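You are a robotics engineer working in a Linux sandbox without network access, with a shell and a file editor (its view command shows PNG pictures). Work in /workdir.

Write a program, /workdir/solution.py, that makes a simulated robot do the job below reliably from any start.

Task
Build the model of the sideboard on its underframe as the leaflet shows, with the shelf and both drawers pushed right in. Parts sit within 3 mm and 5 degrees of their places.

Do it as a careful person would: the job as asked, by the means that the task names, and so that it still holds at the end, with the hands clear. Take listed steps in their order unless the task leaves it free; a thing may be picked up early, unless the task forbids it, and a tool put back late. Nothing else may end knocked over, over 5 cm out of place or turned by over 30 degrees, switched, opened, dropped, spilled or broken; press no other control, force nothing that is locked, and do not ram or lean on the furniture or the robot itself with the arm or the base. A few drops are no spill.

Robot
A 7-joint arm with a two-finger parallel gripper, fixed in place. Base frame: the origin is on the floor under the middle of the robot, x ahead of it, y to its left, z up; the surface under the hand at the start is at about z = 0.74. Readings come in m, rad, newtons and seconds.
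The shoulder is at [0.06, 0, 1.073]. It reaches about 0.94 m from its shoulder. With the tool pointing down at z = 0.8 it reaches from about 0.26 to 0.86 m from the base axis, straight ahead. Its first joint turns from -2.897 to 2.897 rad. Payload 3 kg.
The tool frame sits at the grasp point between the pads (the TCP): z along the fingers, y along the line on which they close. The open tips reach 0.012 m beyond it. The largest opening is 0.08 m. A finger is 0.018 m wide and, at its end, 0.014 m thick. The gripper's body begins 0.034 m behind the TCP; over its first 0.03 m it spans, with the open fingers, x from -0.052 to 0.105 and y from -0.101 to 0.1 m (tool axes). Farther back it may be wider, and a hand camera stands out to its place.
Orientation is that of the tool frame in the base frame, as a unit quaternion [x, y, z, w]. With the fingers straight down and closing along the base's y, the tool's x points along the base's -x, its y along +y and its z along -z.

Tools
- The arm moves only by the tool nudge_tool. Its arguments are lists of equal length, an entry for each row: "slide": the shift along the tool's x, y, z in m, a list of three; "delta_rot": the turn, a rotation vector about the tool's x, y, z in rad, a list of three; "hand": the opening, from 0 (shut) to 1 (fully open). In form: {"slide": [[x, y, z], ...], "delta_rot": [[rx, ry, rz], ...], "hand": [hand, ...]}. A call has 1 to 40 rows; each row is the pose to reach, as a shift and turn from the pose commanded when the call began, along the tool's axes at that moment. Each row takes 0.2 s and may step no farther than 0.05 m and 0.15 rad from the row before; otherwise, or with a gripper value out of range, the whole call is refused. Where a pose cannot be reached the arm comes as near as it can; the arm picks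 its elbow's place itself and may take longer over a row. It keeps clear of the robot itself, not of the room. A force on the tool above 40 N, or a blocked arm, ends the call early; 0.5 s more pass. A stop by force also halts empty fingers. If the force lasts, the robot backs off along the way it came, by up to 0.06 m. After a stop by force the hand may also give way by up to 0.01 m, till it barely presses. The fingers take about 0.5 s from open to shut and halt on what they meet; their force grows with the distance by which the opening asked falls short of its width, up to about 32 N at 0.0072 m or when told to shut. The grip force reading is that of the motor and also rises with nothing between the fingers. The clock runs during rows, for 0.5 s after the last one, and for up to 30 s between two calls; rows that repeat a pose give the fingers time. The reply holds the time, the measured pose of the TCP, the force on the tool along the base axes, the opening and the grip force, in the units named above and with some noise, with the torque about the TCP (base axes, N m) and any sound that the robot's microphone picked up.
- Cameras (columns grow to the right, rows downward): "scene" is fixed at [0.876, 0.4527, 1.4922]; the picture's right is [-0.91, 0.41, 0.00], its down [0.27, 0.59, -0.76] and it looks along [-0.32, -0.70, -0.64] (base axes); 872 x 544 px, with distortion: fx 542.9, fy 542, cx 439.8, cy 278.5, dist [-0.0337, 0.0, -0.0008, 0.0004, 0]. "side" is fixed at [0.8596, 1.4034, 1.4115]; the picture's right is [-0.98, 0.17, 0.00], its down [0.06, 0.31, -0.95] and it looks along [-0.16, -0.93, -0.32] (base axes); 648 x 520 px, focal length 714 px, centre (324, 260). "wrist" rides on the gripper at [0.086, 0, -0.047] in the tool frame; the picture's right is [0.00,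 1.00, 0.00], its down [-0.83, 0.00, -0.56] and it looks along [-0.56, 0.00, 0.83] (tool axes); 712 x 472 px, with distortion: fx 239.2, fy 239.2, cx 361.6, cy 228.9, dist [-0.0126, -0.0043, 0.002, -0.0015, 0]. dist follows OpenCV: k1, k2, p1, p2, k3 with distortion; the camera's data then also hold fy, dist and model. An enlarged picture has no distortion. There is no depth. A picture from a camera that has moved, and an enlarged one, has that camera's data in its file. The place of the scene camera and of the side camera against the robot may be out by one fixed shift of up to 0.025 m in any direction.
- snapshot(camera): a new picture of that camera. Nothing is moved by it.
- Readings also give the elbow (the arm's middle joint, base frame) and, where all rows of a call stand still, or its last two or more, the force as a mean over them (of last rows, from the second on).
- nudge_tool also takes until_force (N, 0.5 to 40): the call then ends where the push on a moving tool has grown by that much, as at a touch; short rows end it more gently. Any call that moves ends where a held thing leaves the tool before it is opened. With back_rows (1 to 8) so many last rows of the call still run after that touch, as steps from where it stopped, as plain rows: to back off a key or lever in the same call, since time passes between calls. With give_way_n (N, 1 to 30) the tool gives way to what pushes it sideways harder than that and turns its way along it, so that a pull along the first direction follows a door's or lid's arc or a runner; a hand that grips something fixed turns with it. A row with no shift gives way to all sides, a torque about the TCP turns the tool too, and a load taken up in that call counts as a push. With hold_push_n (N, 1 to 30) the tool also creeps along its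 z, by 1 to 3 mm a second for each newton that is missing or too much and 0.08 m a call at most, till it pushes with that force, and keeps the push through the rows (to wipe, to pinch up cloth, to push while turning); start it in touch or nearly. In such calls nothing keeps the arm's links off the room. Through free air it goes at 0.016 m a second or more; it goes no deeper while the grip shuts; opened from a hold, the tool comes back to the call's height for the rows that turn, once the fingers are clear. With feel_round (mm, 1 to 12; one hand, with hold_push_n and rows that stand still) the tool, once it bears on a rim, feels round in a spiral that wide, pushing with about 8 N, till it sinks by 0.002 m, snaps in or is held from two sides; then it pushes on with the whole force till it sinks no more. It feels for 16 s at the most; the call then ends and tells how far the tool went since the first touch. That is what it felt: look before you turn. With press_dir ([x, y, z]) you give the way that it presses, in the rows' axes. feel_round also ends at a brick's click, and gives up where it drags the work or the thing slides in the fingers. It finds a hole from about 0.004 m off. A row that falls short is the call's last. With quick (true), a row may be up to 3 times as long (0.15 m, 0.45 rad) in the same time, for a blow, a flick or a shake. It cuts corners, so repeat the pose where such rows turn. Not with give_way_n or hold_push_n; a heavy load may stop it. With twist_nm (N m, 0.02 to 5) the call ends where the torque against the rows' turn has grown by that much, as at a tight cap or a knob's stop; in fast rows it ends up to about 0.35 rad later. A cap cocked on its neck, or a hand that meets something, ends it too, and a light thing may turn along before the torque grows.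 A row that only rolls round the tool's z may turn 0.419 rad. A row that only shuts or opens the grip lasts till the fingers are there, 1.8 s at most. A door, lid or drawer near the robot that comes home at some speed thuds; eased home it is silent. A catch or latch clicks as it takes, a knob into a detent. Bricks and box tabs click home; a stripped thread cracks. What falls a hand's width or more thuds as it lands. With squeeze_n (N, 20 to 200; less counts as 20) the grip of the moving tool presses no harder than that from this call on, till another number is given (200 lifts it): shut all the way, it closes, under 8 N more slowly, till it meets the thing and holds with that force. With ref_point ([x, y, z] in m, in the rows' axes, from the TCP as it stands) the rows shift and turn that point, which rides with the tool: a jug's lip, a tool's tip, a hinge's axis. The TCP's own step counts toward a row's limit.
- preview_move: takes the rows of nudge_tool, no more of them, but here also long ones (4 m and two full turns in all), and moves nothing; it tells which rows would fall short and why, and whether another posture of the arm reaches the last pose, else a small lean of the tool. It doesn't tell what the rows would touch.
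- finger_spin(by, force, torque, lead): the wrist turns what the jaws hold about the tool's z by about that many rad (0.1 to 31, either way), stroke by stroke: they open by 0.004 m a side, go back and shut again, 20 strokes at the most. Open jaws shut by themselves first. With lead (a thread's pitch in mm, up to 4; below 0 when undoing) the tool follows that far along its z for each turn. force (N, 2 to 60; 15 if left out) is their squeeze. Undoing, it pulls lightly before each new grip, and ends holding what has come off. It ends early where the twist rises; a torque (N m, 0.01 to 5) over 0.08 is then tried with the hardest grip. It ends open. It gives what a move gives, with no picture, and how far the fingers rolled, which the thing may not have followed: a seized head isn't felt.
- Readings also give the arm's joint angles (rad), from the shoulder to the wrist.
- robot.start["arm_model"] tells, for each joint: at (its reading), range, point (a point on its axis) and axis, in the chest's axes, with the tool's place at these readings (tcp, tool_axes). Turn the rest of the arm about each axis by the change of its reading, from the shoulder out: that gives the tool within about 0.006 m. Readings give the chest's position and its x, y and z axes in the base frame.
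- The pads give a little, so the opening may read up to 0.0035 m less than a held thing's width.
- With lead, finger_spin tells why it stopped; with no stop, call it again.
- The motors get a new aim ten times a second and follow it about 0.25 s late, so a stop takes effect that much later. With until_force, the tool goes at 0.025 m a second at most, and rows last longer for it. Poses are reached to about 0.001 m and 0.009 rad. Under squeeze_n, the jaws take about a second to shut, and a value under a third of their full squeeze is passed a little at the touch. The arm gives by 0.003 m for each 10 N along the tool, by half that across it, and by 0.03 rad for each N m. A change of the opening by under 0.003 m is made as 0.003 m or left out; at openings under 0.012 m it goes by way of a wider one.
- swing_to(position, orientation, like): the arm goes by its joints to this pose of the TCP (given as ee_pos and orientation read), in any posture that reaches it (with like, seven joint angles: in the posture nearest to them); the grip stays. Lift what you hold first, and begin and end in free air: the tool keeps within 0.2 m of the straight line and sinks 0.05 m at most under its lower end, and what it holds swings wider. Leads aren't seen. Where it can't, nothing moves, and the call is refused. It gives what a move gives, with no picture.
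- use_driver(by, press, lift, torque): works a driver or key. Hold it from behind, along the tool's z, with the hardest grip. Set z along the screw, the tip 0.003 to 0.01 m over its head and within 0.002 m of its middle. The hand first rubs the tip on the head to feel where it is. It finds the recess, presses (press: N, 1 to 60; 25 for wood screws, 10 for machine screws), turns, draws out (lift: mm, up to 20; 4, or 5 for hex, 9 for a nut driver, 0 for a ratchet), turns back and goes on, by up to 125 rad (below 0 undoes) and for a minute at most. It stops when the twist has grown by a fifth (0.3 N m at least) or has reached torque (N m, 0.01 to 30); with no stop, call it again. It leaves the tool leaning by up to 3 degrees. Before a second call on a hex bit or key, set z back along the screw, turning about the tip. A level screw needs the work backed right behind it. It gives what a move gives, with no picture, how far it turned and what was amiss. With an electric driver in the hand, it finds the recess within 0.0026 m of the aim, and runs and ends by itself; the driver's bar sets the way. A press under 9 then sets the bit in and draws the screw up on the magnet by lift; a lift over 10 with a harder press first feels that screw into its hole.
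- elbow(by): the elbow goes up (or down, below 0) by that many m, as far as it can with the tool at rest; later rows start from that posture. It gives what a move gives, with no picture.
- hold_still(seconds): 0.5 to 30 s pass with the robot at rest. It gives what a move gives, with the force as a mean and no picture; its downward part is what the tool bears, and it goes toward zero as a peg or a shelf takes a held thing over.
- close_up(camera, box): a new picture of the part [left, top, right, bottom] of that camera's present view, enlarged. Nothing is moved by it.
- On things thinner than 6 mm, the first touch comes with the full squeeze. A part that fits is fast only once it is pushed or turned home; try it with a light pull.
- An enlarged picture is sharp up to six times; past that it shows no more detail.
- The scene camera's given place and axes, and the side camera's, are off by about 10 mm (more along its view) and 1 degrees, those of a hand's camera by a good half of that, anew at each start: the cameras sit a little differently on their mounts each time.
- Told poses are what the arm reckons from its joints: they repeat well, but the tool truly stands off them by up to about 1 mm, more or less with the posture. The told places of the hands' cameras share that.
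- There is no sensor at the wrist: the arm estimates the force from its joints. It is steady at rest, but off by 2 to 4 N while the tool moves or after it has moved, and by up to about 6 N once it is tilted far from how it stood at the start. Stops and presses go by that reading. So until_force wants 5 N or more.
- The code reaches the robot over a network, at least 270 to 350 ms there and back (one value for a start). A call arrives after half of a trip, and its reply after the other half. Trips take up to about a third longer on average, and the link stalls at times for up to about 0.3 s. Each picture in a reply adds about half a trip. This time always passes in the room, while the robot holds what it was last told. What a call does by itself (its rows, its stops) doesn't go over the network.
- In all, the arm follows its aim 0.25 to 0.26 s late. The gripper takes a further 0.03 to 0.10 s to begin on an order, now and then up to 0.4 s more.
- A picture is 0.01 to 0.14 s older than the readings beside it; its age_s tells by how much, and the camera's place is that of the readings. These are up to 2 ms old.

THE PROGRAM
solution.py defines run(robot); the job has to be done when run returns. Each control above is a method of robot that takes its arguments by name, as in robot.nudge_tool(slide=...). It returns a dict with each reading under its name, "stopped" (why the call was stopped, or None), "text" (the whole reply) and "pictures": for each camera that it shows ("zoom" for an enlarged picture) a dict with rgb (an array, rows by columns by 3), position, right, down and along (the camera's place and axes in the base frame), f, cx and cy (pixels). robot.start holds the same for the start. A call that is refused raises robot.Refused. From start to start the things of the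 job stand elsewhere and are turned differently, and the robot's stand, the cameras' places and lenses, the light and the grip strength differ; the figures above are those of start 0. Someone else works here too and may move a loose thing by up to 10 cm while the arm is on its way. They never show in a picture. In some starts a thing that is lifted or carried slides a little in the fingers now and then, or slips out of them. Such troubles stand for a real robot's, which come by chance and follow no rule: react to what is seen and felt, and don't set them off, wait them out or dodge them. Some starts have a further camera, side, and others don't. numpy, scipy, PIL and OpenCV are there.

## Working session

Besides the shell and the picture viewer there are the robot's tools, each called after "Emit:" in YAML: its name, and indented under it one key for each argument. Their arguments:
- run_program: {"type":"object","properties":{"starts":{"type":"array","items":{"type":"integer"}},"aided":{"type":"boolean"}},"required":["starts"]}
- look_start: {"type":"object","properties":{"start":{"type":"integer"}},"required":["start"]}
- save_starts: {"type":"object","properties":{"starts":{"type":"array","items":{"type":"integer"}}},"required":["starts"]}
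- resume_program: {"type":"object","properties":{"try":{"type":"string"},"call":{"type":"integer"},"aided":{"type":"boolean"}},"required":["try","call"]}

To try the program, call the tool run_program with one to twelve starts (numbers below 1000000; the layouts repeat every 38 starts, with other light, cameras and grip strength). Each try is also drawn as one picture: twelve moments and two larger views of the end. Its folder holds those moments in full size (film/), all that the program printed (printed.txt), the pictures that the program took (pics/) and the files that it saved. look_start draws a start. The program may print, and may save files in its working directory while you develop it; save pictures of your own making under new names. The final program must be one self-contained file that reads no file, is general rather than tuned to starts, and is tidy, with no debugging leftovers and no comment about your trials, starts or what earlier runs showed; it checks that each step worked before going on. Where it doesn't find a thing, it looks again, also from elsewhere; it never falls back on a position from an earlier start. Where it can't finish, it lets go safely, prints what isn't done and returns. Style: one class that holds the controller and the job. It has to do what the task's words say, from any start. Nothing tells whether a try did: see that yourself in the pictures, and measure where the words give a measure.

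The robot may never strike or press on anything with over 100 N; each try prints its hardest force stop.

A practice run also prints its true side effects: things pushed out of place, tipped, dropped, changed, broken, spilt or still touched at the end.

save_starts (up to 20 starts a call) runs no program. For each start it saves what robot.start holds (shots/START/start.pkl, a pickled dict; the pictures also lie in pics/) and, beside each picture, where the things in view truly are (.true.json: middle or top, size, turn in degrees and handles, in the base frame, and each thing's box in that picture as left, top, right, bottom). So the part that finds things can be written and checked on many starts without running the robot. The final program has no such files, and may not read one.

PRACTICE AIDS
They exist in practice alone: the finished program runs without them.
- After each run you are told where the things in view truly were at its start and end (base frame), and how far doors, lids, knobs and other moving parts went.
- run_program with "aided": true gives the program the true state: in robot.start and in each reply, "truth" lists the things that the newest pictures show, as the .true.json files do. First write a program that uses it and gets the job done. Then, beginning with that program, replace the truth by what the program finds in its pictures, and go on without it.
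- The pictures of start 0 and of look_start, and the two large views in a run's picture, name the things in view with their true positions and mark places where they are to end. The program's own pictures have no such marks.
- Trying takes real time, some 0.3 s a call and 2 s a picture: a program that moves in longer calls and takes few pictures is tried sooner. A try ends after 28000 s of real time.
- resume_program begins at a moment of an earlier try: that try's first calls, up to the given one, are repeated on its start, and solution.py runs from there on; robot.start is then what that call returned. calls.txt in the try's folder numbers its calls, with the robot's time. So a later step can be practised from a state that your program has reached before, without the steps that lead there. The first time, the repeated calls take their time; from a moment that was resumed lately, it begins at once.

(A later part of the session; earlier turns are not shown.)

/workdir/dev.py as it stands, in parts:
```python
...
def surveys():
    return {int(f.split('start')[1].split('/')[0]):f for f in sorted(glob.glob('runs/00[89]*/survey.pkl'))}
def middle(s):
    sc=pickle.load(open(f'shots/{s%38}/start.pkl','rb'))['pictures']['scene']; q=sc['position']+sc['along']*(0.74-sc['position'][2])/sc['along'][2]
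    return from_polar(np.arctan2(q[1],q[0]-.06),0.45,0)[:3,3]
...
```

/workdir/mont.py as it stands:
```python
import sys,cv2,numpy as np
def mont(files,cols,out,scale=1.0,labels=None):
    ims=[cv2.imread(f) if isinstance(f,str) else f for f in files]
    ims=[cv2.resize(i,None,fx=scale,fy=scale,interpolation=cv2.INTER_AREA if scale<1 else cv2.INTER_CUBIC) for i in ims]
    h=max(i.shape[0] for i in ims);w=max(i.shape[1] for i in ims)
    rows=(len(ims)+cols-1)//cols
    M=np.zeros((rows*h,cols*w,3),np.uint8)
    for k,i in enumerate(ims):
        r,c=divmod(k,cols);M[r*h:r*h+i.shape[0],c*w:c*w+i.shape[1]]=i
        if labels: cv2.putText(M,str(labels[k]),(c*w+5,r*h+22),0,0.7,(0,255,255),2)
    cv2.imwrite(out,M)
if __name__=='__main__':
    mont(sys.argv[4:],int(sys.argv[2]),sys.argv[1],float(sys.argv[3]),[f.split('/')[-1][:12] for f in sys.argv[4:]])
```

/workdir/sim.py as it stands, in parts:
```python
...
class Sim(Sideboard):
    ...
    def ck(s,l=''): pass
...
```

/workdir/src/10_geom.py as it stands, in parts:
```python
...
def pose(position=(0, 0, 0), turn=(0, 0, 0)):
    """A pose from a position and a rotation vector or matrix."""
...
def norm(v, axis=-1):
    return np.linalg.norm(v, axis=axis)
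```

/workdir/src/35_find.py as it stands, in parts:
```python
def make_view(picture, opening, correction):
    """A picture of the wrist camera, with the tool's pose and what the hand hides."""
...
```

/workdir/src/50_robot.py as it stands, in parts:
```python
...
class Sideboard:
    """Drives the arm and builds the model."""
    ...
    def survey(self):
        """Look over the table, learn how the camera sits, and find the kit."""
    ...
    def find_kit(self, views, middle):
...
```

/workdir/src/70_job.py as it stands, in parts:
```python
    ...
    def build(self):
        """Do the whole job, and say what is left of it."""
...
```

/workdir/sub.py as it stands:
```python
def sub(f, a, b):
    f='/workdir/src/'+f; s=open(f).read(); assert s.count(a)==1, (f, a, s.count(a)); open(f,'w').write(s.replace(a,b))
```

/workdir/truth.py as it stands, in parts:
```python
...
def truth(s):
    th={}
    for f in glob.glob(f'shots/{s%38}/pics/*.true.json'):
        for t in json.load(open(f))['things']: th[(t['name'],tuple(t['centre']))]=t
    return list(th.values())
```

```bash
cd /workdir; cat src/70_job.py src/90_dev.py x/full.py; cat sim.py simall.sh
```

```text
    # ------------------------------------------------------------ the steps of the leaflet

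    def mount(self, kind, seats, grips, put_in, prepare=None):
        """Fetch a part of this kind and put it into one of the seats, anew if it doesn't sit well."""
        def effort(part, grip):
            return self.effort(part.pose @ grip.pose, grip.opening, part)

        def trouble(part, seat, grip):
            tool = self.model.pose @ seat @ grip.pose
            polar = to_polar(tool)
            return (effort(part, grip) + to_polar(part.pose)[1] + strain(tool) + 0.05 * abs(polar[3])
                    + 0.2 * cramp(polar - (0, 0.1, 0, 0, 0, 0)))

        parts = [part for part in self.all_of(kind) if part.base is not self.model]
        for _ in range(14):
            part, seat, grip = min(itertools.product(parts, seats, grips), key=lambda option: trouble(*option))
            parts, misplaced, origin = [part], part.base is self.model, (part.base, part.pose)
            log('MOUNT', kind, 'effort %.2f' % effort(part, grip), 'polar', to_polar(part.pose @ grip.pose))  #DEV
            try:
                if effort(part, grip) > (2 if part.handled else 1.2) and not misplaced:
                    self.bring_near(part)
                    continue
                if prepare and not misplaced:
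                    prepare()
                if self.take(part, grip) and not (misplaced or self.has_slid()) and put_in(part, seat):
                    return
                if self.held:
                    self.set_down()
            except Lost:
                if self.recover(part, *origin, seat):
                    return
        raise Stuck(f"a {kind} could not be put in")

    def recover(self, part, base, origin, seat):
        """Find a part that has slipped out of the fingers; tells whether it fell into its seat."""
        self.ck('lost')  #DEV
        shape, seated = SHAPES[part.kind], self.model.pose @ seat
        part.handled = False
        self.set_hand(self.grip.opening)
        self.line(within_reach(shifted(self.aim, UP * 0.07)))
        self.seek(part, *[where for where in (origin, seated) if norm((where - part.pose)[:2, 3]) < 0.05])
        if apart(shape, part.pose, seated) < 2.2 * MM:
            part.base, part.seat, part.pose = self.model, seat, seated
        elif base is not self.model and apart(shape, part.pose, origin) < 4 * MM:
            part.base = base
        return part.base is self.model

    def fit_board(self, kind, y):
        """The second board of a pair is let go early, since the first is in the fingers' way."""
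        top, second = kind == "top board", y < 0
        seats = [at_mm(0, y, 133, yaw) for yaw in (0, 180)] if top else [at_mm(0, y, 36, 180 * second)]
        depth = 4.5 if second else 9

        def put_in(part, seat):
            return (self.lower(self.model, seat, (10.5 if top else 8,), (0, -95 - y, 0), depth + 0.3 if second else 0)
                    and self.sits_well(part, (0.5, 0.5, 2, 10, 10, 4), (0, 0, 6, 0, 40, 0)))
        self.mount(kind, seats, board_grips(depth, 17 if top and not second else 0), put_in, (lambda: self.right_panels(y)) if top else None)

    def fit_upright(self, kind, x, yaws):
        def put_in(part, seat):
            return (self.lower(self.model, seat, (10.5,), (-11 if x > 0 else 11, 0, 0))
                    and self.sits_well(part, (0.5, 0.5, 1, 5, 15, 10), (0, 0, 0, 0, 80, 0)))
        self.mount(kind, [at_mm(x, 0, 36.5, yaw) for yaw in yaws], face_grips(kind), put_in)

    def fit_panel(self, kind, x, y, yaws):
        def stands(part):
            return self.sits_well(part, (0.5, 0.7, 1, 5, 15, 6), (0, 0, 0, 0, 130, 0))

        def put_in(part, seat):
            if not self.lower(self.model, seat, (92, 6), (0, -np.sign(y) * 11, 0)):
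                return False
            if stands(part):
                return True
            self.stand_up(part)
            return stands(part)
        self.mount(kind, [at_mm(x, y, 41, yaw) for yaw in yaws], face_grips(kind), put_in)

    def stand_up(self, panel):
        """Bring a panel that leans in its groove upright between the fingers."""
        log('NOTE stand up', panel.kind, pv(inv(self.model.pose @ panel.seat) @ panel.pose))  #DEV
        grip = min((panel.seat @ tool_at(0, 0, 90, yaw) for yaw in (90, -90)), key=lambda grip: abs(to_polar(self.model.pose @ grip)[3] - 0.5))
        self.opening = 0.034
        self.travel(shifted(self.model.pose @ grip, UP * 0.06), self.model.pose @ grip)
        self.locate(self.look(), self.model)
        self.line(shifted(self.model.pose @ grip, UP * 0.025))
        if self.line(self.model.pose @ grip, 4 * MM, until_force=6):
            for opening in (0.028, 0.022, 0.016):
                self.set_hand(opening)
            self.cage()
            self.set_hand(0.014)
        self.line(shifted(self.aim, UP * 0.06), 0.015)

    def right_panels(self, y):
        """See to it that the panels on this side of the model stand straight, as the top board's groove asks."""
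        panels = [part for part in self.members(self.model) if part.kind in PANELS and part.seat[1, 3] * y > 0]
        for _ in range(4):
            for part in panels:
                part.pose = self.model.pose @ part.seat
            view = self.view_model(tool_at(0, 1.7 * y + 20, 250, 90))
            fits = [self.measure([view], part, np.array([0.5, 0.7, 1, 5, 15, 6]) * MM, (0, 0, 0, 0, 0.13, 0)) for part in panels]
            leaning = [part for part, fit in zip(panels, fits) if apart(SHAPES[part.kind], fit.pose, part.pose) > 2.5 * MM]
            log('NOTE panels', ' '.join('%.1f/%.2f' % (apart(SHAPES[part.kind], fit.pose, part.pose) / MM, fit.support) for part, fit in zip(panels, fits)))  #DEV
            if not leaning:
                return
            for part in leaning:
                self.stand_up(part)
        raise Stuck("the panels don't stand straight")

    def level_shelf(self):
        """Rest the shelf's far edge on the table and sink the hand, so that the shelf swings up in the fingers."""
        spot = self.free_spot([(EYE, np.array([box(90, (-70, 35), 1)]))], [tool_at(0, -45, 28, 90)]) @ at_mm(0, 30, 0)
        pivot, hand = (inv(self.hold) @ SHELF_PIVOT)[:3, 3], (spot @ tool_at(0, 0, 0, 90))[:3, :3]

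        def shelf_at(slope):
            return spot @ pose(turn=(-slope, 0, 0)) @ at_mm(0, 0, 2.5) @ SHELF_LEVEL

        slopes = np.linspace(np.arcsin(-self.hold[2, 2]), np.radians(17), 16)
        rows = [pose(apply(shelf_at(slope), pivot), hand) @ inv(SHELF_PIVOT) for slope in slopes]
        self.travel(shifted(rows[0], UP * 0.03), rows[0], rows[-1], shifted(rows[-1], UP * 0.05))
        self.line(shifted(rows[0], UP * 2 * MM), 5 * MM, until_force=8)
        self.send(rows + rows[-1:], free=False)
        self.hold = inv(self.tool()) @ shelf_at(slopes[-1])
        self.line(shifted(self.aim, UP * 0.05), 0.012)
        self.measure_hold(self.look())

    def shove(self, view, point):
        """How far the model has been pushed back or tipped at this point of it."""
        fit = self.measure([view], self.model, np.array([1 * MM, 4 * MM, 1 * MM, 0.03, 0.002, 0.02]), (0, 5 * MM, 0, 0.04, 0, 0), whole=True)
        return apply(inv(self.model.pose) @ fit.pose, point)[1] - point[1]

    def slide_in(self, seat, slack):
        """Slide the part in the hand into its bay, slack mm over its seat, as far as the hand can go, and let go."""
        def before(way):
            return self.carrying(self.model.pose @ shifted(seat, (0.7 * aside, -way, 0.7 * up + slack * MM)))

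        self.sight(self.model, seat, (0, -BAY_DEPTH - 0.026, 0), (0, -0.02, 0), (0, -0.045, 0.025))
        for up, aside in TAPS[:9]:
            self.line(before(BAY_DEPTH + 7 * MM), 5 * MM)
            view = self.look()
            self.measure_hold(view, far=False)
            self.locate(view, self.model)
            self.steady(before(BAY_DEPTH + 3 * MM))
            self.line(before(BAY_DEPTH - 4 * MM), 2 * MM, free=False)
            view, hold = self.look(), self.hold
            self.measure_hold(view, far=False)
            shove = self.shove(view, seat[:3, 3] * (1, 0, 1) - (0, 0.045, 0))
            log('     SLIDE at %.1f %.1f shove %.1f held %.1f' % (aside / MM, up / MM, shove / MM, apart(SHAPES[self.held.kind], hold, self.hold) / MM))  #DEV
            if shove < 1.5 * MM and apart(SHAPES[self.held.kind], hold, self.hold) < 2 * MM:
                break
        else:
            self.line(before(BAY_DEPTH + 0.025), 5 * MM)
            return False
        others, fingers = self.solids(), hand_boxes(WIDEST)
        way = next((way for way in np.arange(20, 60) * MM if clearance([(before(way), fingers)], others) > 2 * MM), 0.06)
        log('     way %.1f' % (way / MM))  #DEV
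        self.line(before(way), 4 * MM, free=False, until_force=10)
        self.let_go(self.model, seat, self.model.pose[:3, :3] @ (0, -0.025, 0.025))
        return True

    def view_model(self, tool, points=None):
        """Look at the model from this pose in its frame, and bring it up to date."""
        for _ in range(3):
            self.travel(within_reach(self.model.pose @ tool))
            view = self.look(None if points is None else apply(self.model.pose, points))
            if self.locate(view, self.model):
                return view
            self.seek(self.model)
        raise Stuck("the model can't be made out")

    def sticks_out(self, part):
        """How far the shelf or a drawer stands out of its bay, as seen from above."""
        part.pose = self.model.pose @ part.seat
        view = self.view_model(tool_at(BAYS[2], -14, 190, 90), filling([(EYE, np.array([box((-50, 128), (-60, -30), (30, 144))]))], 1))
        along = np.abs(part.seat[1, :3])
        fit = self.measure([view], part, np.r_[0.5 * MM + 4 * MM * along, 0.01, 0.01, 0.01], np.r_[6 * MM * along, 0, 0, 0])
        log('     WAY %.2f %s' % (fit.support, pv(inv(self.model.pose) @ fit.pose @ inv(part.seat))))  #DEV
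        return (part.seat - inv(self.model.pose) @ fit.pose)[1, 3] if fit.support > 0.45 else 0.012

    def push_home(self, part, point, lean):
        """Push a part right in with the tips of the shut fingers at this point of it (mm), watching the model."""
        spot = apply(part.seat, np.array(point) * MM)

        def before(way):
            return self.model.pose @ flat(*spot - (0, way, 0)) @ tool_at(0, 0, 0, 90, -lean) @ at_mm(9, 0, -12)

        self.opening = 0
        left = (part.seat - inv(self.model.pose) @ part.pose)[1, 3]
        for beyond in (0.7, 1.5, 2.3):
            self.travel(before(left + 0.022), before(0))
            self.locate(self.look(), self.model)
            self.line(before(left + 0.014))
            for way in np.linspace(left, -beyond * MM, 2 + int(abs(left) / (7 * MM)))[1:]:
                self.line(before(way), 2.5 * MM, free=False, until_force=12)
                part.pose = self.model.pose @ shifted(part.seat, (0, -way, 0))
                if way > 0 and self.shove(self.look(), spot) > 2.5 * MM:
                    log('NOTE shoved at %.1f' % (way / MM))  #DEV
                    break
            self.ext(apply(self.model.pose, spot), 0.1)  #DEV
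            self.line(before(way + 6 * MM), 2 * MM, 0, free=False)
            self.line(before(way + 0.028))
            left = way if way > 6 * MM else self.sticks_out(part)
            if left < (1.4 if beyond < 2 else 3) * MM:
                return True
        raise Stuck(f"the {part.kind} doesn't go right in")

    def fit_shelf(self):
        def put_in(part, seat):
            self.level_shelf()
            self.ck('shelf level')  #DEV
            return self.slide_in(seat, 0.3) and self.push_home(part, (1.6, 0, 80.5), 24)
        self.mount("shelf", [at_mm(BAYS[2], 36.15, 89.2) @ SHELF_LEVEL], SHELF_GRIPS, put_in)

    def fit_drawer(self, z, grips, lean):
        def put_in(part, seat):
            return self.slide_in(seat, 0.7) and self.push_home(part, KNOB[:3, 3] / MM, lean)
        self.mount("drawer", [at_mm(BAYS[2], -3.85, z)], grips, put_in)

    def steps(self):
        """The leaflet's steps in their order: a name, a method and its arguments."""
        sides = (("back", 22.5), ("front", -22.5))
        return ([(f"{side} bottom board", self.fit_board, "bottom board", y) for side, y in sides]
                + [("grooved upright", self.fit_upright, "grooved upright", STATIONS[k], [yaw]) for k, yaw in ((2, 180), (3, 0))]
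                + [("upright", self.fit_upright, "upright", STATIONS[k], (0, 180)) for k in (1, 0, 4)]
                + [("back panel", self.fit_panel, f"{size} panel", x, 38.65, (90, -90))
                   for size, x in zip(("wide", "narrow", "narrow", "wide"), BAYS)]
                + [("door", self.fit_panel, "door", x, -38.65, [90]) for x in BAYS[::3]]
                + [(f"{side} top board", self.fit_board, "top board", y) for side, y in sides]
                + [("shelf", self.fit_shelf), ("lower drawer", self.fit_drawer, 47, drawer_grips(28), 33),
                   ("upper drawer", self.fit_drawer, 91.9, drawer_grips(22, 8), 15)])

    def inspect(self):
        """The kinds of the parts that a last look at the model shows out of place."""
        for part in self.members(self.model):
            part.pose = self.model.pose @ part.seat
        views = [self.view_model(tool_at(x, -40, 215, 90)) for x in (-70, 70)]
        fits = [(part, self.measure(views, part, np.array([1, 1, 1, 10, 10, 10]) * MM, np.array([4, 4, 4, 0, 0, 0]) * MM))
                for part in self.members(self.model)]
        log('NOTE inspect', ' '.join('%.1f/%.2f/%d' % (apart(SHAPES[part.kind], part.pose, fit.pose) / MM, fit.support, fit.count) for part, fit in fits))  #DEV
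        return [part.kind for part, fit in fits if fit.count > 100 and (fit.support < 0.35 or apart(SHAPES[part.kind], part.pose, fit.pose) > 3 * MM)]

    def withdraw(self):
        """Put down what the hand holds, and take it clear of everything."""
        with suppress(Stuck, Lost, self.robot.Refused):
            if self.held:
                self.set_down()
        with suppress(Stuck, Lost, self.robot.Refused):
            if self.held:
                self.line(shifted(self.aim, UP * (self.table - self.aim[2, 3])), 5 * MM, free=False, until_force=6)
                self.let_go()
            self.travel(from_polar(to_polar(self.aim)[0], 0.42, 1.08))

    def build(self):
        """Do the whole job, and say what is left of it."""
        steps = self.steps()
        try:
            if self.model is None:  #DEV
                self.survey(); self.ck('surveyed')  #DEV
            while self.done < len(steps):
                name, method, *arguments = steps[self.done]
                log('STEP', self.done, name)  #DEV
                method(*arguments)
                self.done += 1
                self.ck('done %d' % self.done)  #DEV
            amiss = self.inspect()
            print(f"All parts are put in, but these seem out of place: {', '.join(amiss)}." if amiss else "The sideboard is built.")
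        except (Stuck, self.robot.Refused) as trouble:
            print(f"Stopped: {trouble}. Not done: {', '.join(step[0] for step in steps[self.done:]) or 'the last check'}.")
        self.withdraw()
import pickle, time, traceback, os
np.set_printoptions(suppress=True, precision=2, linewidth=200)
LOG = open('log.txt', 'w')
def log(*a):
    print(*a, file=LOG, flush=True)
def pv(a):
    return '[%s | %s]' % (' '.join('%.2f' % v for v in a[:3, 3] * 1e3), ' '.join('%.1f' % v for v in rotvec(a) * 1e3))
class Spy:
    def __init__(s, robot, n): s.r = robot; s.n = n; s.start = robot.start; s.Refused = robot.Refused
    def __getattr__(s, name):
        def call(**kw):
            r = getattr(s.r, name)(**kw); s.n += 1
            return r
        return call
def overlay(v, items, name):
    im = np.ascontiguousarray(v.image[..., ::-1].clip(0, 255).astype(np.uint8))
    for pts, col in items:
        for u in project(v, pts):
            if abs(u).max() < 1e4: cv2.circle(im, tuple((u * 16).astype(int)), 10, col, -1, cv2.LINE_AA, 4)
    cv2.imwrite(name, im, [cv2.IMWRITE_JPEG_QUALITY, 90])
_fit = fit_pose
def fit_pose(views, shape, where, others, spread, expected=None):
    r = _fit(views, shape, where, others, spread, expected)
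    if len(views) == 1 and r.count and hasattr(views[0], 'marks'):
        views[0].marks.append((apply(r.pose, shape.points[r.detail[0][0][1]]), [(0, 255, 0), (255, 0, 255), (0, 255, 255), (255, 255, 0)][len(views[0].marks) % 4]))
    return r
class Dev(Sideboard):
    last = None; resumed = False
    def flush(s):
        if s.last is not None and s.last.marks: overlay(s.last, s.last.marks, 'fit%04d.jpg' % s.last.n)
    def look(s, points=None):
        s.flush(); v = super().look(points); v.marks = []; v.n = s.robot.n; s.last = v
        log('%4d look f%.0f off %s' % (s.robot.n, v.fx, pv(inv(s.tool()) @ v.tool)))
        return v
    def send(s, rows, free=True, **o):
        g = rows[-1]; r = super().send(rows, free, **o); p = s.reply
        rel = pv(inv(s.model.pose) @ s.tool() @ s.hold) if s.held and norm((s.tool() - s.model.pose)[:2, 3]) < 0.25 else ''
        e = s.tool(); F = p.get('mean force', p['force'])
        log('%4d t%.0f send n%d %s err %s F%s q%s w%.1f %s %s' % (s.robot.n, p['time'], len(rows), o or '', pv(pose(e[:3, 3] - g[:3, 3], e[:3, :3] @ g[:3, :3].T)), list(F), ','.join('%.1f' % v for v in p['joint angles']), p['gripper_width'] * 1e3, rel, p['stopped'] or ('' if r else 'MISS')))
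        extra = [k for k in p if k not in KEYS]
        if extra: log('      ', {k: p[k] for k in extra})
        return r
    def measure(s, views, thing, *a, **k):
        r = super().measure(views, thing, *a, **k)
        log('     measure %s%s sup %.2f n%d d %s doubt %s' % (thing.kind, '+' if k.get('whole') or (len(a) > 2 and a[2]) else '', r.support, r.count, pv(inv(thing.pose) @ r.pose), r.doubt * 1e3))
        return r
    def measure_hold(s, view, *a, **k):
        h = s.hold; r = super().measure_hold(view, *a, **k)
        log('     hold sup %.2f w%d d(tool) %s doubt %s' % (r.support, r.worth, pv(s.hold @ inv(h)), r.doubt * 1e3))
        return r
    def ck(s, label=''):
        d = {k: v for k, v in vars(s).items() if k not in ('robot', 'last')}
        d['reply'] = {k: v for k, v in s.reply.items() if k != 'pictures'}
        d['lens'] = SimpleNamespace(**{**vars(s.lens), 'image': np.zeros((472, 712, 1), np.uint8)})
        pickle.dump(d, open('ck%04d.pkl' % s.robot.n, 'wb')); log('CK', s.robot.n, label, 'real %.0f' % (time.time() - T0))
    def ext(s, P, size, cam='scene'):
        pic = s.fixed.get(cam)
        if pic is None: return
        d = np.array(P) - pic['position']; z = d @ pic['along']; u = pic['f'] * d @ pic['right'] / z + pic['cx']; v = pic['f'] * d @ pic['down'] / z + pic['cy']; w = pic['f'] * size / z
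        try: s.robot.close_up(camera=cam, box=[int(max(0, u - w)), int(max(0, v - w * .62)), int(min(u + w, 2 * pic['cx'] - 20)), int(min(v + w * .62, 2 * pic['cy'] - 20))])
        except s.robot.Refused as e: log('ext refused', e)
KEYS = {'stops so far', 'stopped', 'text', 'time', 'ee_pos', 'orientation', 'force', 'torque', 'gripper_width', 'finger_force', 'joint angles', 'elbow', 'chest position', 'chest axes', 'pictures', 'mean force', 'truth', "joints allow a turn about the tool's z of"}
T0 = time.time()
def run(robot):
    if robot.start['time'] > 1:
        import glob
        cks = [(f, pickle.load(open(f, 'rb'))) for f in sorted(glob.glob('/workdir/runs/*/ck*.pkl'), reverse=True)]
        f, d = min(cks, key=lambda c: norm(np.subtract(c[1]['reply']['ee_pos'], robot.start['ee_pos'])) + 1e-4 * abs(c[1]['reply']['time'] - robot.start['time']))
        log('resumed', f)
        job = Dev.__new__(Dev); vars(job).update(d); job.robot = Spy(robot, int(f[-8:-4])); job.resumed = True
        job.arm = make_arm(pickle.load(open('/workdir/shots/0/start.pkl', 'rb'))) if not hasattr(job, 'arm') else job.arm
        for t in job.things: t.handled = getattr(t, 'handled', False)
        if job.ground.shape[-1] == 2: job.ground = depth_map(job.ground[:, 0])
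    else:
        job = Dev(Spy(robot, 0)); job.fixed = {k: {a: b for a, b in p.items() if a != 'rgb'} for k, p in robot.start['pictures'].items()}
    try:
        main(job)
    except Exception:
        log(traceback.format_exc()); print(traceback.format_exc()[-600:])
    job.flush(); log('END real %.0f' % (time.time() - T0))
def main(s):
    s.build()
    s.ext(s.model.pose[:3,3]+[0,0,0.08],0.22)
# kinematic dry run of the whole job with perfect vision
exec(open('dev.py').read())
import os
def layout(s):
    for pat in ('026','028','029'):
        r=f'{pat}_start{s}'
        if os.path.exists(f'runs/{r}/log.txt') and 'surveyed' in open(f'runs/{r}/log.txt').read():
            return ck_of(r,'surveyed')
    if os.path.exists(f'v/things{s}.pkl'):
        j=ck_of('026_start0' if os.path.exists('runs/026_start0') else '026_start1','surveyed'); j.things=pickle.load(open(f'v/things{s}.pkl','rb'))
        for t in j.things: t.eased=None
        j.model=j.all_of('underframe')[0]
        if j.model.pose[:3,1]@(j.model.pose[:3,3]-SHOULDER)<0: j.model.pose=j.model.pose@HALF_TURN
        j.ground=depth_map(np.vstack([apply(t.pose,corners(SHAPES[t.kind]))[:,:2] for t in j.things if t.kind!='leaflet']))
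        return j
class Refused(Exception): pass
class Mock:
    Refused=Refused
    def __init__(s,job,q): s.j=job; s.q=np.array([q],float); s.cmd=job.tool(); s.w=0.08; s.rows=0; s.sw=0; s.notes=[]; s.trace=[]; s.grab=None
    def reply(s,T):
        return {'ee_pos':list(T[:3,3]-s.j.offset),'orientation':list(Rotation.from_matrix(T[:3,:3]).as_quat()),'joint angles':list(s.q[0]),'gripper_width':s.w,'stopped':None,'force':[0,0,0],'time':0}
    def nudge_tool(s,slide,delta_rot,hand,**o):
        j=s.j; base=j.aim; prev=EYE; worst=(1,0); room=(1,0)
        s.w=max(hand[-1]*.08, s.grab.width-.0015) if s.grab and hand[-1]==0 else hand[-1]*.08
        if hand[-1]>0 and not j.held and not j.taking: s.grab=None
        obs=j.solids(*j.ignore) if j.travelling else None
        for a,b in zip(slide,delta_rot):
            st=pose(a,b); d=inv(prev)@st; prev=st
            assert norm(d[:3,3])<=0.05 and norm(rotvec(d))<=0.15,(d,j.done)
            T=base@st; s.q=follow(j.arm,s.q,T)[0]; s.rows+=1
            pl,_,P,A=arm_at(j.arm,s.q); m=np.minimum(s.q-j.arm.ends[0],j.arm.ends[1]-s.q)[0]
            bar=norm(np.stack([P[0,5],P[0,6],(P[0,6]+pl[0])/2])[:,None]-(SHOULDER+np.array([[-.1],[0],[.1]])*A[0,1])).min()
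            if m.min()<0.05: s.note('lim q%d'%(m.argmin()+1),m.min())
            if bar<0.17: s.note('bar',bar)
            if norm(P[0,3,:2]-MAST)<0.12: s.note('mast',norm(P[0,3,:2]-MAST))
            if norm(pl[0]-T[:3,3])>0.002: s.note('reach',-norm(pl[0]-T[:3,3]))
            if obs is not None:
                c=clearance([(T,hand_boxes(s.w))]+(placed(SHAPES[j.held.kind],T@j.hold) if j.held else []),obs)
                if c<0.008: s.note('room',c)
            elif not j.held or 1:
                c=clearance([(T,hand_boxes(s.w)[6:])],j.solids()+[(flat(0,0,j.table),np.array([box(3000,3000,(-100,0))]))])
                if c<0.002: s.note('HAND',c)
            s.trace.append((j.done,T,j.held and (j.held.kind,T@j.hold)))
        if j.verbose and j.done in j.verbose: print(j.done,j.where,len(slide),'polar',to_polar(T),'q',s.q[0],file=sys.stderr)
        return s.reply(T)
    def note(s,what,v):
        k=(s.j.done,what,s.j.where)
        for n in s.notes:
            if n[0]==k: n[1]=min(n[1],v); return
        s.notes.append([k,v])
    def swing_to(s,position,orientation,like):
        s.q=np.array([like]); s.sw+=1
        if s.j.verbose and s.j.done in s.j.verbose: print('   swivel',s.q[0],file=sys.stderr)
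        return s.reply(s.j.tool())
class Sim(Sideboard):
    travelling=False; ignore=(); taking=False; where=''
    def look(s,points=None): return None
    def locate(s,v,b): return True
    def measure(s,views,thing,*a,**k): return SimpleNamespace(pose=thing.pose,support=1,worth=100,count=100)
    def measure_hold(s,v,*a,**k): pass
    def ck(s,l=''): pass
    def ext(s,*a): pass
    def shove(s,*a): return 0
    def travel(s,*a):
        s.travelling=True; s.where='T>'+sys._getframe(1).f_code.co_name; super().travel(*a); s.travelling=False
    def send(s,rows,free=True,**o):
        if not s.travelling:
            f=sys._getframe(1)
            while f.f_code.co_name in('line','set_hand','steady','enter'): f=f.f_back
            s.where=f.f_code.co_name
        return super().send(rows,free,**o)
    def take(s,part,grip):
        s.robot.grab=grip; s.taking=True; r=super().take(part,grip); s.taking=False; return r
    def bring_near(s,part):
        s.near.append(part.kind); return super().bring_near(part)
def simulate(n,verbose=(),quiet=True):
    global log
    j0=layout(n)
    if j0 is None: return None
    j=Sim.__new__(Sim); vars(j).update(vars(j0)); j.near=[]; j.verbose=verbose
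    if not hasattr(j,'arm'): j.arm=make_arm(pickle.load(open('shots/0/start.pkl','rb')))
    for t in j.things: t.handled=False
    if j.ground.shape[-1]==2: j.ground=depth_map(j.ground[:,0])
    j.aim=j.tool(); j.robot=Mock(j,j.reply['joint angles'])
    log=(lambda *a:None) if quiet else print
    t=time.time()
    import io,contextlib
    with contextlib.redirect_stdout(io.StringIO() if quiet else sys.stdout) as out: j.build()
    print(n,'done',j.done,'rows',j.robot.rows,'swivels',j.robot.sw,'t %.0f'%(time.time()-t),j.near,out.getvalue()[:70].strip() if quiet and j.done<18 else '',' '.join('%d:%s@%s=%.3f'%(*k,v) for k,v in j.robot.notes),flush=True)
    return j
if __name__=='__main__':
    for n in (map(int,sys.argv[1].split(',')) if len(sys.argv)>1 else range(38)): simulate(n,[int(a) for a in sys.argv[2:]])
export OMP_NUM_THREADS=1 OPENBLAS_NUM_THREADS=1; (python3 sim.py ${1:-33,10,3,0,1,2,4,5,6,8,9} > /tmp/s1.txt 2>&1 & python3 sim.py ${2:-12,29,7,11,13,15,19,21,24,31,35} > /tmp/s2.txt 2>&1; wait); cat /tmp/s1.txt /tmp/s2.txt | sed -e "s/done 18 //; s/'//g; s/=0\./=./g; s/=-0\./=-./g"
```

```bash
cd /workdir; cat > src/80_run.py <<'EOF'


def run(robot):
    Sideboard(robot).build()
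EOF
python3 - <<'EOF'
from sub import sub
sub('src/70_job.py','''            if self.model is None:  #DEV
                self.survey(); self.ck('surveyed')  #DEV
''','''            self.survey()
''')
sub('src/90_dev.py','''    def flush(s):''','''    def survey(s):
        if s.model is None: super().survey(); s.ck('surveyed')
    def flush(s):''')
sub('sim.py','''    def look(s,points=None): return None''','''    def survey(s): pass
    def look(s,points=None): return None''')
sub('sim.py','''    for t in j.things: t.handled=False''','''    for t in j.things: t.handled=False; t.home=t.pose''')
sub('sim.py',"('026','028','029')","('026','028','029','030','031','032')")
EOF
cat sub.py; cat brief.sh bl.sh; cat dev.py; ls runs | tail -30; ls runs/008* runs/009* -d | head -30
```

```text
def sub(f, a, b):
    f='/workdir/src/'+f; s=open(f).read(); assert s.count(a)==1, (f, a, s.count(a)); open(f,'w').write(s.replace(a,b))
#!/bin/bash
# brief.sh runs/019_start0 [from-step]
grep -E "STEP|TAP|LEFT|SITS|MOUNT|MISS|END|SLID|WAY| way|LOST|CYCLE|NOTE" $1/log.txt | cut -c1-130 | sed -e 's/^ *//; s/ *polar \[.*\]//' | paste -sd'~' | sed -e 's/~STEP/\nSTEP/g; s/~CYCLE/\nCYCLE/g' | sed -E 's/TAP [a-z ]*rim/T/g; s/ at 0.0 0.0 left//g; s/MOUNT [a-z ]*effort/e/g; s/SITS [a-z ]*off/off/g; s/\.0 / /g' | tail -n +$((${2:-0}+1)) | cut -c1-${3:-500}
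#!/bin/bash
# bl.sh RUN from to : compact log lines
sed -n "$2,$3p" runs/$1/log.txt | grep -v "kept\|look f" | sed -E 's/doubt.*//; s/ +/ /g; s/\{.until_force.: ([0-9]+)\}/uf\1/; s/ send / /; s/measure //; s/underframe/uf/' | cut -c1-${4:-170}
import pickle,sys,glob,time,json
exec(compile(''.join(open(f).read() for f in sorted(glob.glob('/workdir/src/[0-8]*.py'))),'src','exec'))
log=print
from mont import mont
from truth import truth
np.set_printoptions(suppress=True,precision=2,linewidth=200)
def surveys():
    return {int(f.split('start')[1].split('/')[0]):f for f in sorted(glob.glob('runs/00[89]*/survey.pkl'))}
def middle(s):
    sc=pickle.load(open(f'shots/{s%38}/start.pkl','rb'))['pictures']['scene']; q=sc['position']+sc['along']*(0.74-sc['position'][2])/sc['along'][2]
    return from_polar(np.arctan2(q[1],q[0]-.06),0.45,0)[:3,3]
def draw(v,items,scale=1,col=(0,255,0)):
    im=cv2.resize(v.image[...,::-1].clip(0,255).astype(np.uint8),None,fx=scale,fy=scale,interpolation=cv2.INTER_CUBIC)
    for sh,w,oth in items:
        for u in project(v,apply(w,sh.points[visible_edges(v,sh,w,oth)])):
            cv2.circle(im,tuple((((u+0.5)*scale-0.5)*16).astype(int)),12,col,-1,cv2.LINE_AA,4)
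    return im
def load_pics(run):
    out=[]
    for f in sorted(glob.glob(f'runs/{run}/pics/*.json')):
        if 'true' in f: continue
        d=json.load(open(f)); d['file']=f[:-5]+'.png'; out.append(d)
    return out
def get_pic(d):
    p={k:(np.array(v) if isinstance(v,list) else v) for k,v in d.items()}; p['rgb']=cv2.imread(d['file'])[...,::-1]; return p
def job_at(f):
    j=Sideboard.__new__(Sideboard); vars(j).update(pickle.load(open(f,'rb'))); return j
def pv(a):
    return '[%s | %s]' % (' '.join('%.2f' % v for v in a[:3, 3] * 1e3), ' '.join('%.1f' % v for v in rotvec(a) * 1e3))
def view_at(run,n,j,opening):
    f=glob.glob(f'runs/{run}/pics/{n:03d}_*.json'); f=[x for x in f if 'true' not in x and ('wrist' in x or 'zoom' in x)][0]
    d=json.load(open(f)); d['file']=f[:-5]+'.png'
    return make_view(get_pic(d),opening,j.correction)
def ck_of(run,label):
    n=[int(l.split()[1]) for l in open(f'runs/{run}/log.txt') if l.startswith('CK') and label+' real' in l][-1]
    return job_at(f'runs/{run}/ck{n:04d}.pkl')
017_start0
017_start10
017_start29
018_start0
018_start1
018_start2
018_start6
019_start0
019_start1
019_start2
019_start6
020_start6
021_start0
022_start0
023_start0
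024_start0
025_start0
026_start1
026_start10
026_start11
026_start12
026_start29
026_start3
026_start33
026_start4
026_start5
026_start6
026_start7
026_start8
027_start33
runs/008_start0
runs/008_start13
runs/008_start2
runs/008_start33
runs/009_start1
runs/009_start15
runs/009_start19
runs/009_start21
runs/009_start24
runs/009_start29
runs/009_start31
runs/009_start35
runs/009_start6
runs/009_start9Traceback (most recent call last):
  File "<stdin>", line 2, in <module>
  File "/workdir/sub.py", line 2, in sub
    f='/workdir/src/'+f; s=open(f).read(); assert s.count(a)==1, (f, a, s.count(a)); open(f,'w').write(s.replace(a,b))
                           ~~~~^^^
FileNotFoundError: [Errno 2] No such file or directory: '/workdir/src/src/70_job.py'
```

```bash
cd /workdir; cat > sub.py <<'EOF'
import os
def sub(f, a, b):
    f='/workdir/src/'+f if os.path.exists('/workdir/src/'+f) else '/workdir/'+f
    s=open(f).read(); assert s.count(a)==1, (f, a, s.count(a)); open(f,'w').write(s.replace(a,b))
EOF
python3 - <<'EOF'
from sub import sub
sub('src/70_job.py','''            if self.model is None:  #DEV
                self.survey(); self.ck('surveyed')  #DEV
''','''            self.survey()
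''')
sub('src/90_dev.py','''    def flush(s):''','''    def survey(s):
        if s.model is None: super().survey(); s.ck('surveyed')
    def flush(s):''')
sub('sim.py','''    def look(s,points=None): return None''','''    def survey(s): pass
    def look(s,points=None): return None''')
sub('sim.py','''    for t in j.things: t.handled=False''','''    for t in j.things: t.handled=False; t.home=t.pose''')
sub('sim.py',"('026','028','029')","('026','028','029','030','031','032')")
EOF
cat t_find.py; cat truth.py
```

```text
from dev import *
C=pickle.load(open('cals.pkl','rb')); S=surveys()
ims=[]
for s in map(int,sys.argv[1:]):
    V=[make_view(d['pic'],0.08,C[s][0]) for d in pickle.load(open(S[s],'rb'))]; m=middle(s); t=time.time(); print('start',s,end=': ')
    job=Sideboard(SimpleNamespace(start=pickle.load(open(f'shots/{s}/start.pkl','rb')))); ok=job.find_kit(V,m)
    T=truth(s); e=[]
    for th in job.things:
        c=[norm(np.array(t['centre'][:2])-th.pose[:2,3]) for t in T if th.kind.split()[0] in t['name'] and th.kind.split()[-1] in t['name']]
        if c: e.append(min(c)*1e3)
    print(ok,'maxerr %.1f'%max(e),'%.0fs'%(time.time()-t))
    pickle.dump(job.things,open(f'v/things{s}.pkl','wb'))
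    G=level_grid(m,0.8,0.003,0.75); T=[top_view(v,G) for v in V]; A=np.ma.median(np.ma.array([t[0] for t in T],mask=~np.array([t[1] for t in T])[...,None].repeat(3,-1)),0).filled(0)[...,::-1].astype(np.uint8).copy()
    for th in job.things:
        for p in (apply(th.pose,SHAPES[th.kind].points)[:,:2]-G[0,0,:2])/0.003:
            if 0<p.min() and p.max()<len(A): A[int(p[0]),int(p[1])]=(0,255,0)
    cv2.imwrite(f'v/top{s}.png',A[::-1,::-1])
import json,glob,numpy as np
def truth(s):
    th={}
    for f in glob.glob(f'shots/{s%38}/pics/*.true.json'):
        for t in json.load(open(f))['things']: th[(t['name'],tuple(t['centre']))]=t
    return list(th.values())
```

```bash
cd /workdir; cat > t_find.py <<'EOF'
from dev import *
C=pickle.load(open('cals.pkl','rb')); S=surveys()
for s in map(int,sys.argv[1:]):
    V=[make_view(d['pic'],0.08,C[s][0]) for d in pickle.load(open(S[s],'rb'))]; m=middle(s); t=time.time(); print('start',s,end=': ')
    job=Sideboard(SimpleNamespace(start=pickle.load(open(f'shots/{s}/start.pkl','rb')))); ok=job.find_kit(V,m)
    T=truth(s); e=[]
    for th in job.things:
        c=[norm(np.array(t['centre'][:2])-th.pose[:2,3]) for t in T if th.kind.split()[0] in t['name'] and th.kind.split()[-1] in t['name']]
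        if c: e.append(min(c)*1e3)
    print(ok,'maxerr %.1f'%max(e),'%.0fs'%(time.time()-t),[t.kind for t in job.things if t.base is None][-2:])
EOF
export OMP_NUM_THREADS=1 OPENBLAS_NUM_THREADS=1; (python3 t_find.py 0 13 2 33 1 15 19 > /tmp/a.txt 2>&1 & python3 t_find.py 21 24 29 31 35 6 9 > /tmp/b.txt 2>&1; wait); cat /tmp/a.txt /tmp/b.txt | grep -v "^ *front" | cut -c1-200
```

```text
start 0:      front 0.68
True maxerr 1.3 30s ['drawer', 'leaflet']
start 13:      front 0.54
True maxerr 141.0 27s ['drawer', 'leaflet']
start 2:      front 0.67
True maxerr 1.5 23s ['drawer', 'leaflet']
start 33:      front 0.61
True maxerr 1.8 23s ['drawer', 'leaflet']
start 1:      front 0.60
True maxerr 2.5 22s ['drawer', 'leaflet']
start 15:      front 1.71
True maxerr 1.2 23s ['drawer', 'leaflet']
start 19:      front 0.67
True maxerr 2.6 23s ['drawer', 'leaflet']
start 21:      front 1.62
True maxerr 1.5 33s ['drawer', 'leaflet']
start 24:      front 0.60
True maxerr 1.2 25s ['drawer', 'leaflet']
start 29:      front 1.57
True maxerr 2.2 23s ['drawer', 'leaflet']
start 31:      front 1.70
True maxerr 1.8 23s ['drawer', 'leaflet']
start 35:      front 1.70
True maxerr 2.0 24s ['drawer', 'leaflet']
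start 6:      front 0.56
True maxerr 2.6 21s ['drawer', 'leaflet']
start 9:      front 0.62
True maxerr 2.7 22s ['drawer', 'leaflet']
```

```bash
cd /workdir; python3 -c "
from truth import truth
for t in truth(13): print(t['name'],t['centre'])
" | head -40; bash simall.sh 33,10,0,2 29,7,1,4 | cut -c1-900
```

```text
model underframe [0.471, 0.468, 0.762]
bottom board [0.225, 0.414, 0.746]
top board [0.158, 0.375, 0.746]
bottom board [0.538, 0.143, 0.746]
top board [0.434, 0.094, 0.746]
upright [0.2, 0.653, 0.801]
upright [0.219, 0.682, 0.801]
grooved upright [0.161, 0.595, 0.801]
grooved upright [0.181, 0.624, 0.801]
upright [0.238, 0.711, 0.801]
wide back panel [0.814, 0.151, 0.795]
narrow back panel [0.824, 0.185, 0.795]
narrow back panel [0.833, 0.219, 0.795]
wide back panel [0.843, 0.252, 0.795]
striped model door [0.795, 0.084, 0.795]
striped model door [0.804, 0.118, 0.795]
33 rows 2179 swivels 59 t 20 [wide panel, drawer]  0:bar@T>take=.168 13:bar@T>take=.136 13:bar@take=.139 13:bar@T>sight=.143 15:bar@T>sight=.127 15:lim q4@T>sight=.019 15:bar@T>push_home=.164 15:reach@T>view_model=-.009 16:lim q7@T>take=-.020 17:lim q7@T>take=-.021 17:lim q1@T>set_down=-.218 17:lim q1@set_down=-.232 17:lim q1@let_go=-.232 17:lim q1@T>take=-.208 17:bar@T>sight=.161 17:bar@slide_in=.165
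10 rows 2110 swivels 31 t 21 [drawer, drawer]  13:bar@T>take=.145 13:bar@take=.165 13:bar@T>sight=.166 13:lim q4@T>sight=.002 15:reach@T>push_home=-.005 15:reach@T>view_model=-.016 16:room@T>take=-.001 16:HAND@take=-.001 16:room@T>set_down=.006 17:bar@T>sight=.146 17:lim q4@T>sight=.044 17:lim q6@T>sight=-.017 17:bar@slide_in=.150
0 rows 2342 swivels 44 t 26 [upright, upright, drawer, drawer]  13:bar@T>take=.167 13:lim q1@T>sight=-.003 15:lim q4@T>sight=.049 15:lim q7@T>sight=.037 15:lim q4@T>push_home=.017 17:lim q1@T>sight=.041 17:bar@T>sight=.154 17:bar@slide_in=.158
2 rows 2243 swivels 12 t 23 [upright, wide panel]  16:room@T>sight=-.000 16:bar@T>sight=.157
29 rows 2119 swivels 33 t 18 [drawer, drawer]  16:lim q4@T>sight=.040 16:bar@T>view_model=.167 17:room@T>take=.004 17:room@T>set_down=.008 17:bar@T>sight=.165
7 rows 2078 swivels 24 t 20 [drawer]  15:bar@T>sight=.146 15:bar@T>push_home=.158 15:reach@T>view_model=-.047 16:lim q4@T>sight=-.020 16:reach@T>view_model=-.005 17:room@T>set_down=.004 17:bar@T>sight=.136 17:lim q4@T>sight=.044 17:lim q6@T>sight=-.011 17:reach@T>sight=-.004
1 rows 2137 swivels 26 t 23 [drawer, drawer]  15:room@T>level_shelf=.008 15:room@T>sight=.008 15:bar@T>sight=.148 15:bar@T>push_home=.168 15:reach@T>view_model=-.013 16:lim q7@T>take=-.268 16:reach@T>sight=-.004 16:reach@T>view_model=-.072 17:lim q6@take=.015 17:bar@T>sight=.153 17:bar@slide_in=.156
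4 rows 2430 swivels 9 t 25 [upright, upright, wide panel, drawer, drawer]  16:lim q6@T>push_home=.034 16:lim q6@push_home=.050
```

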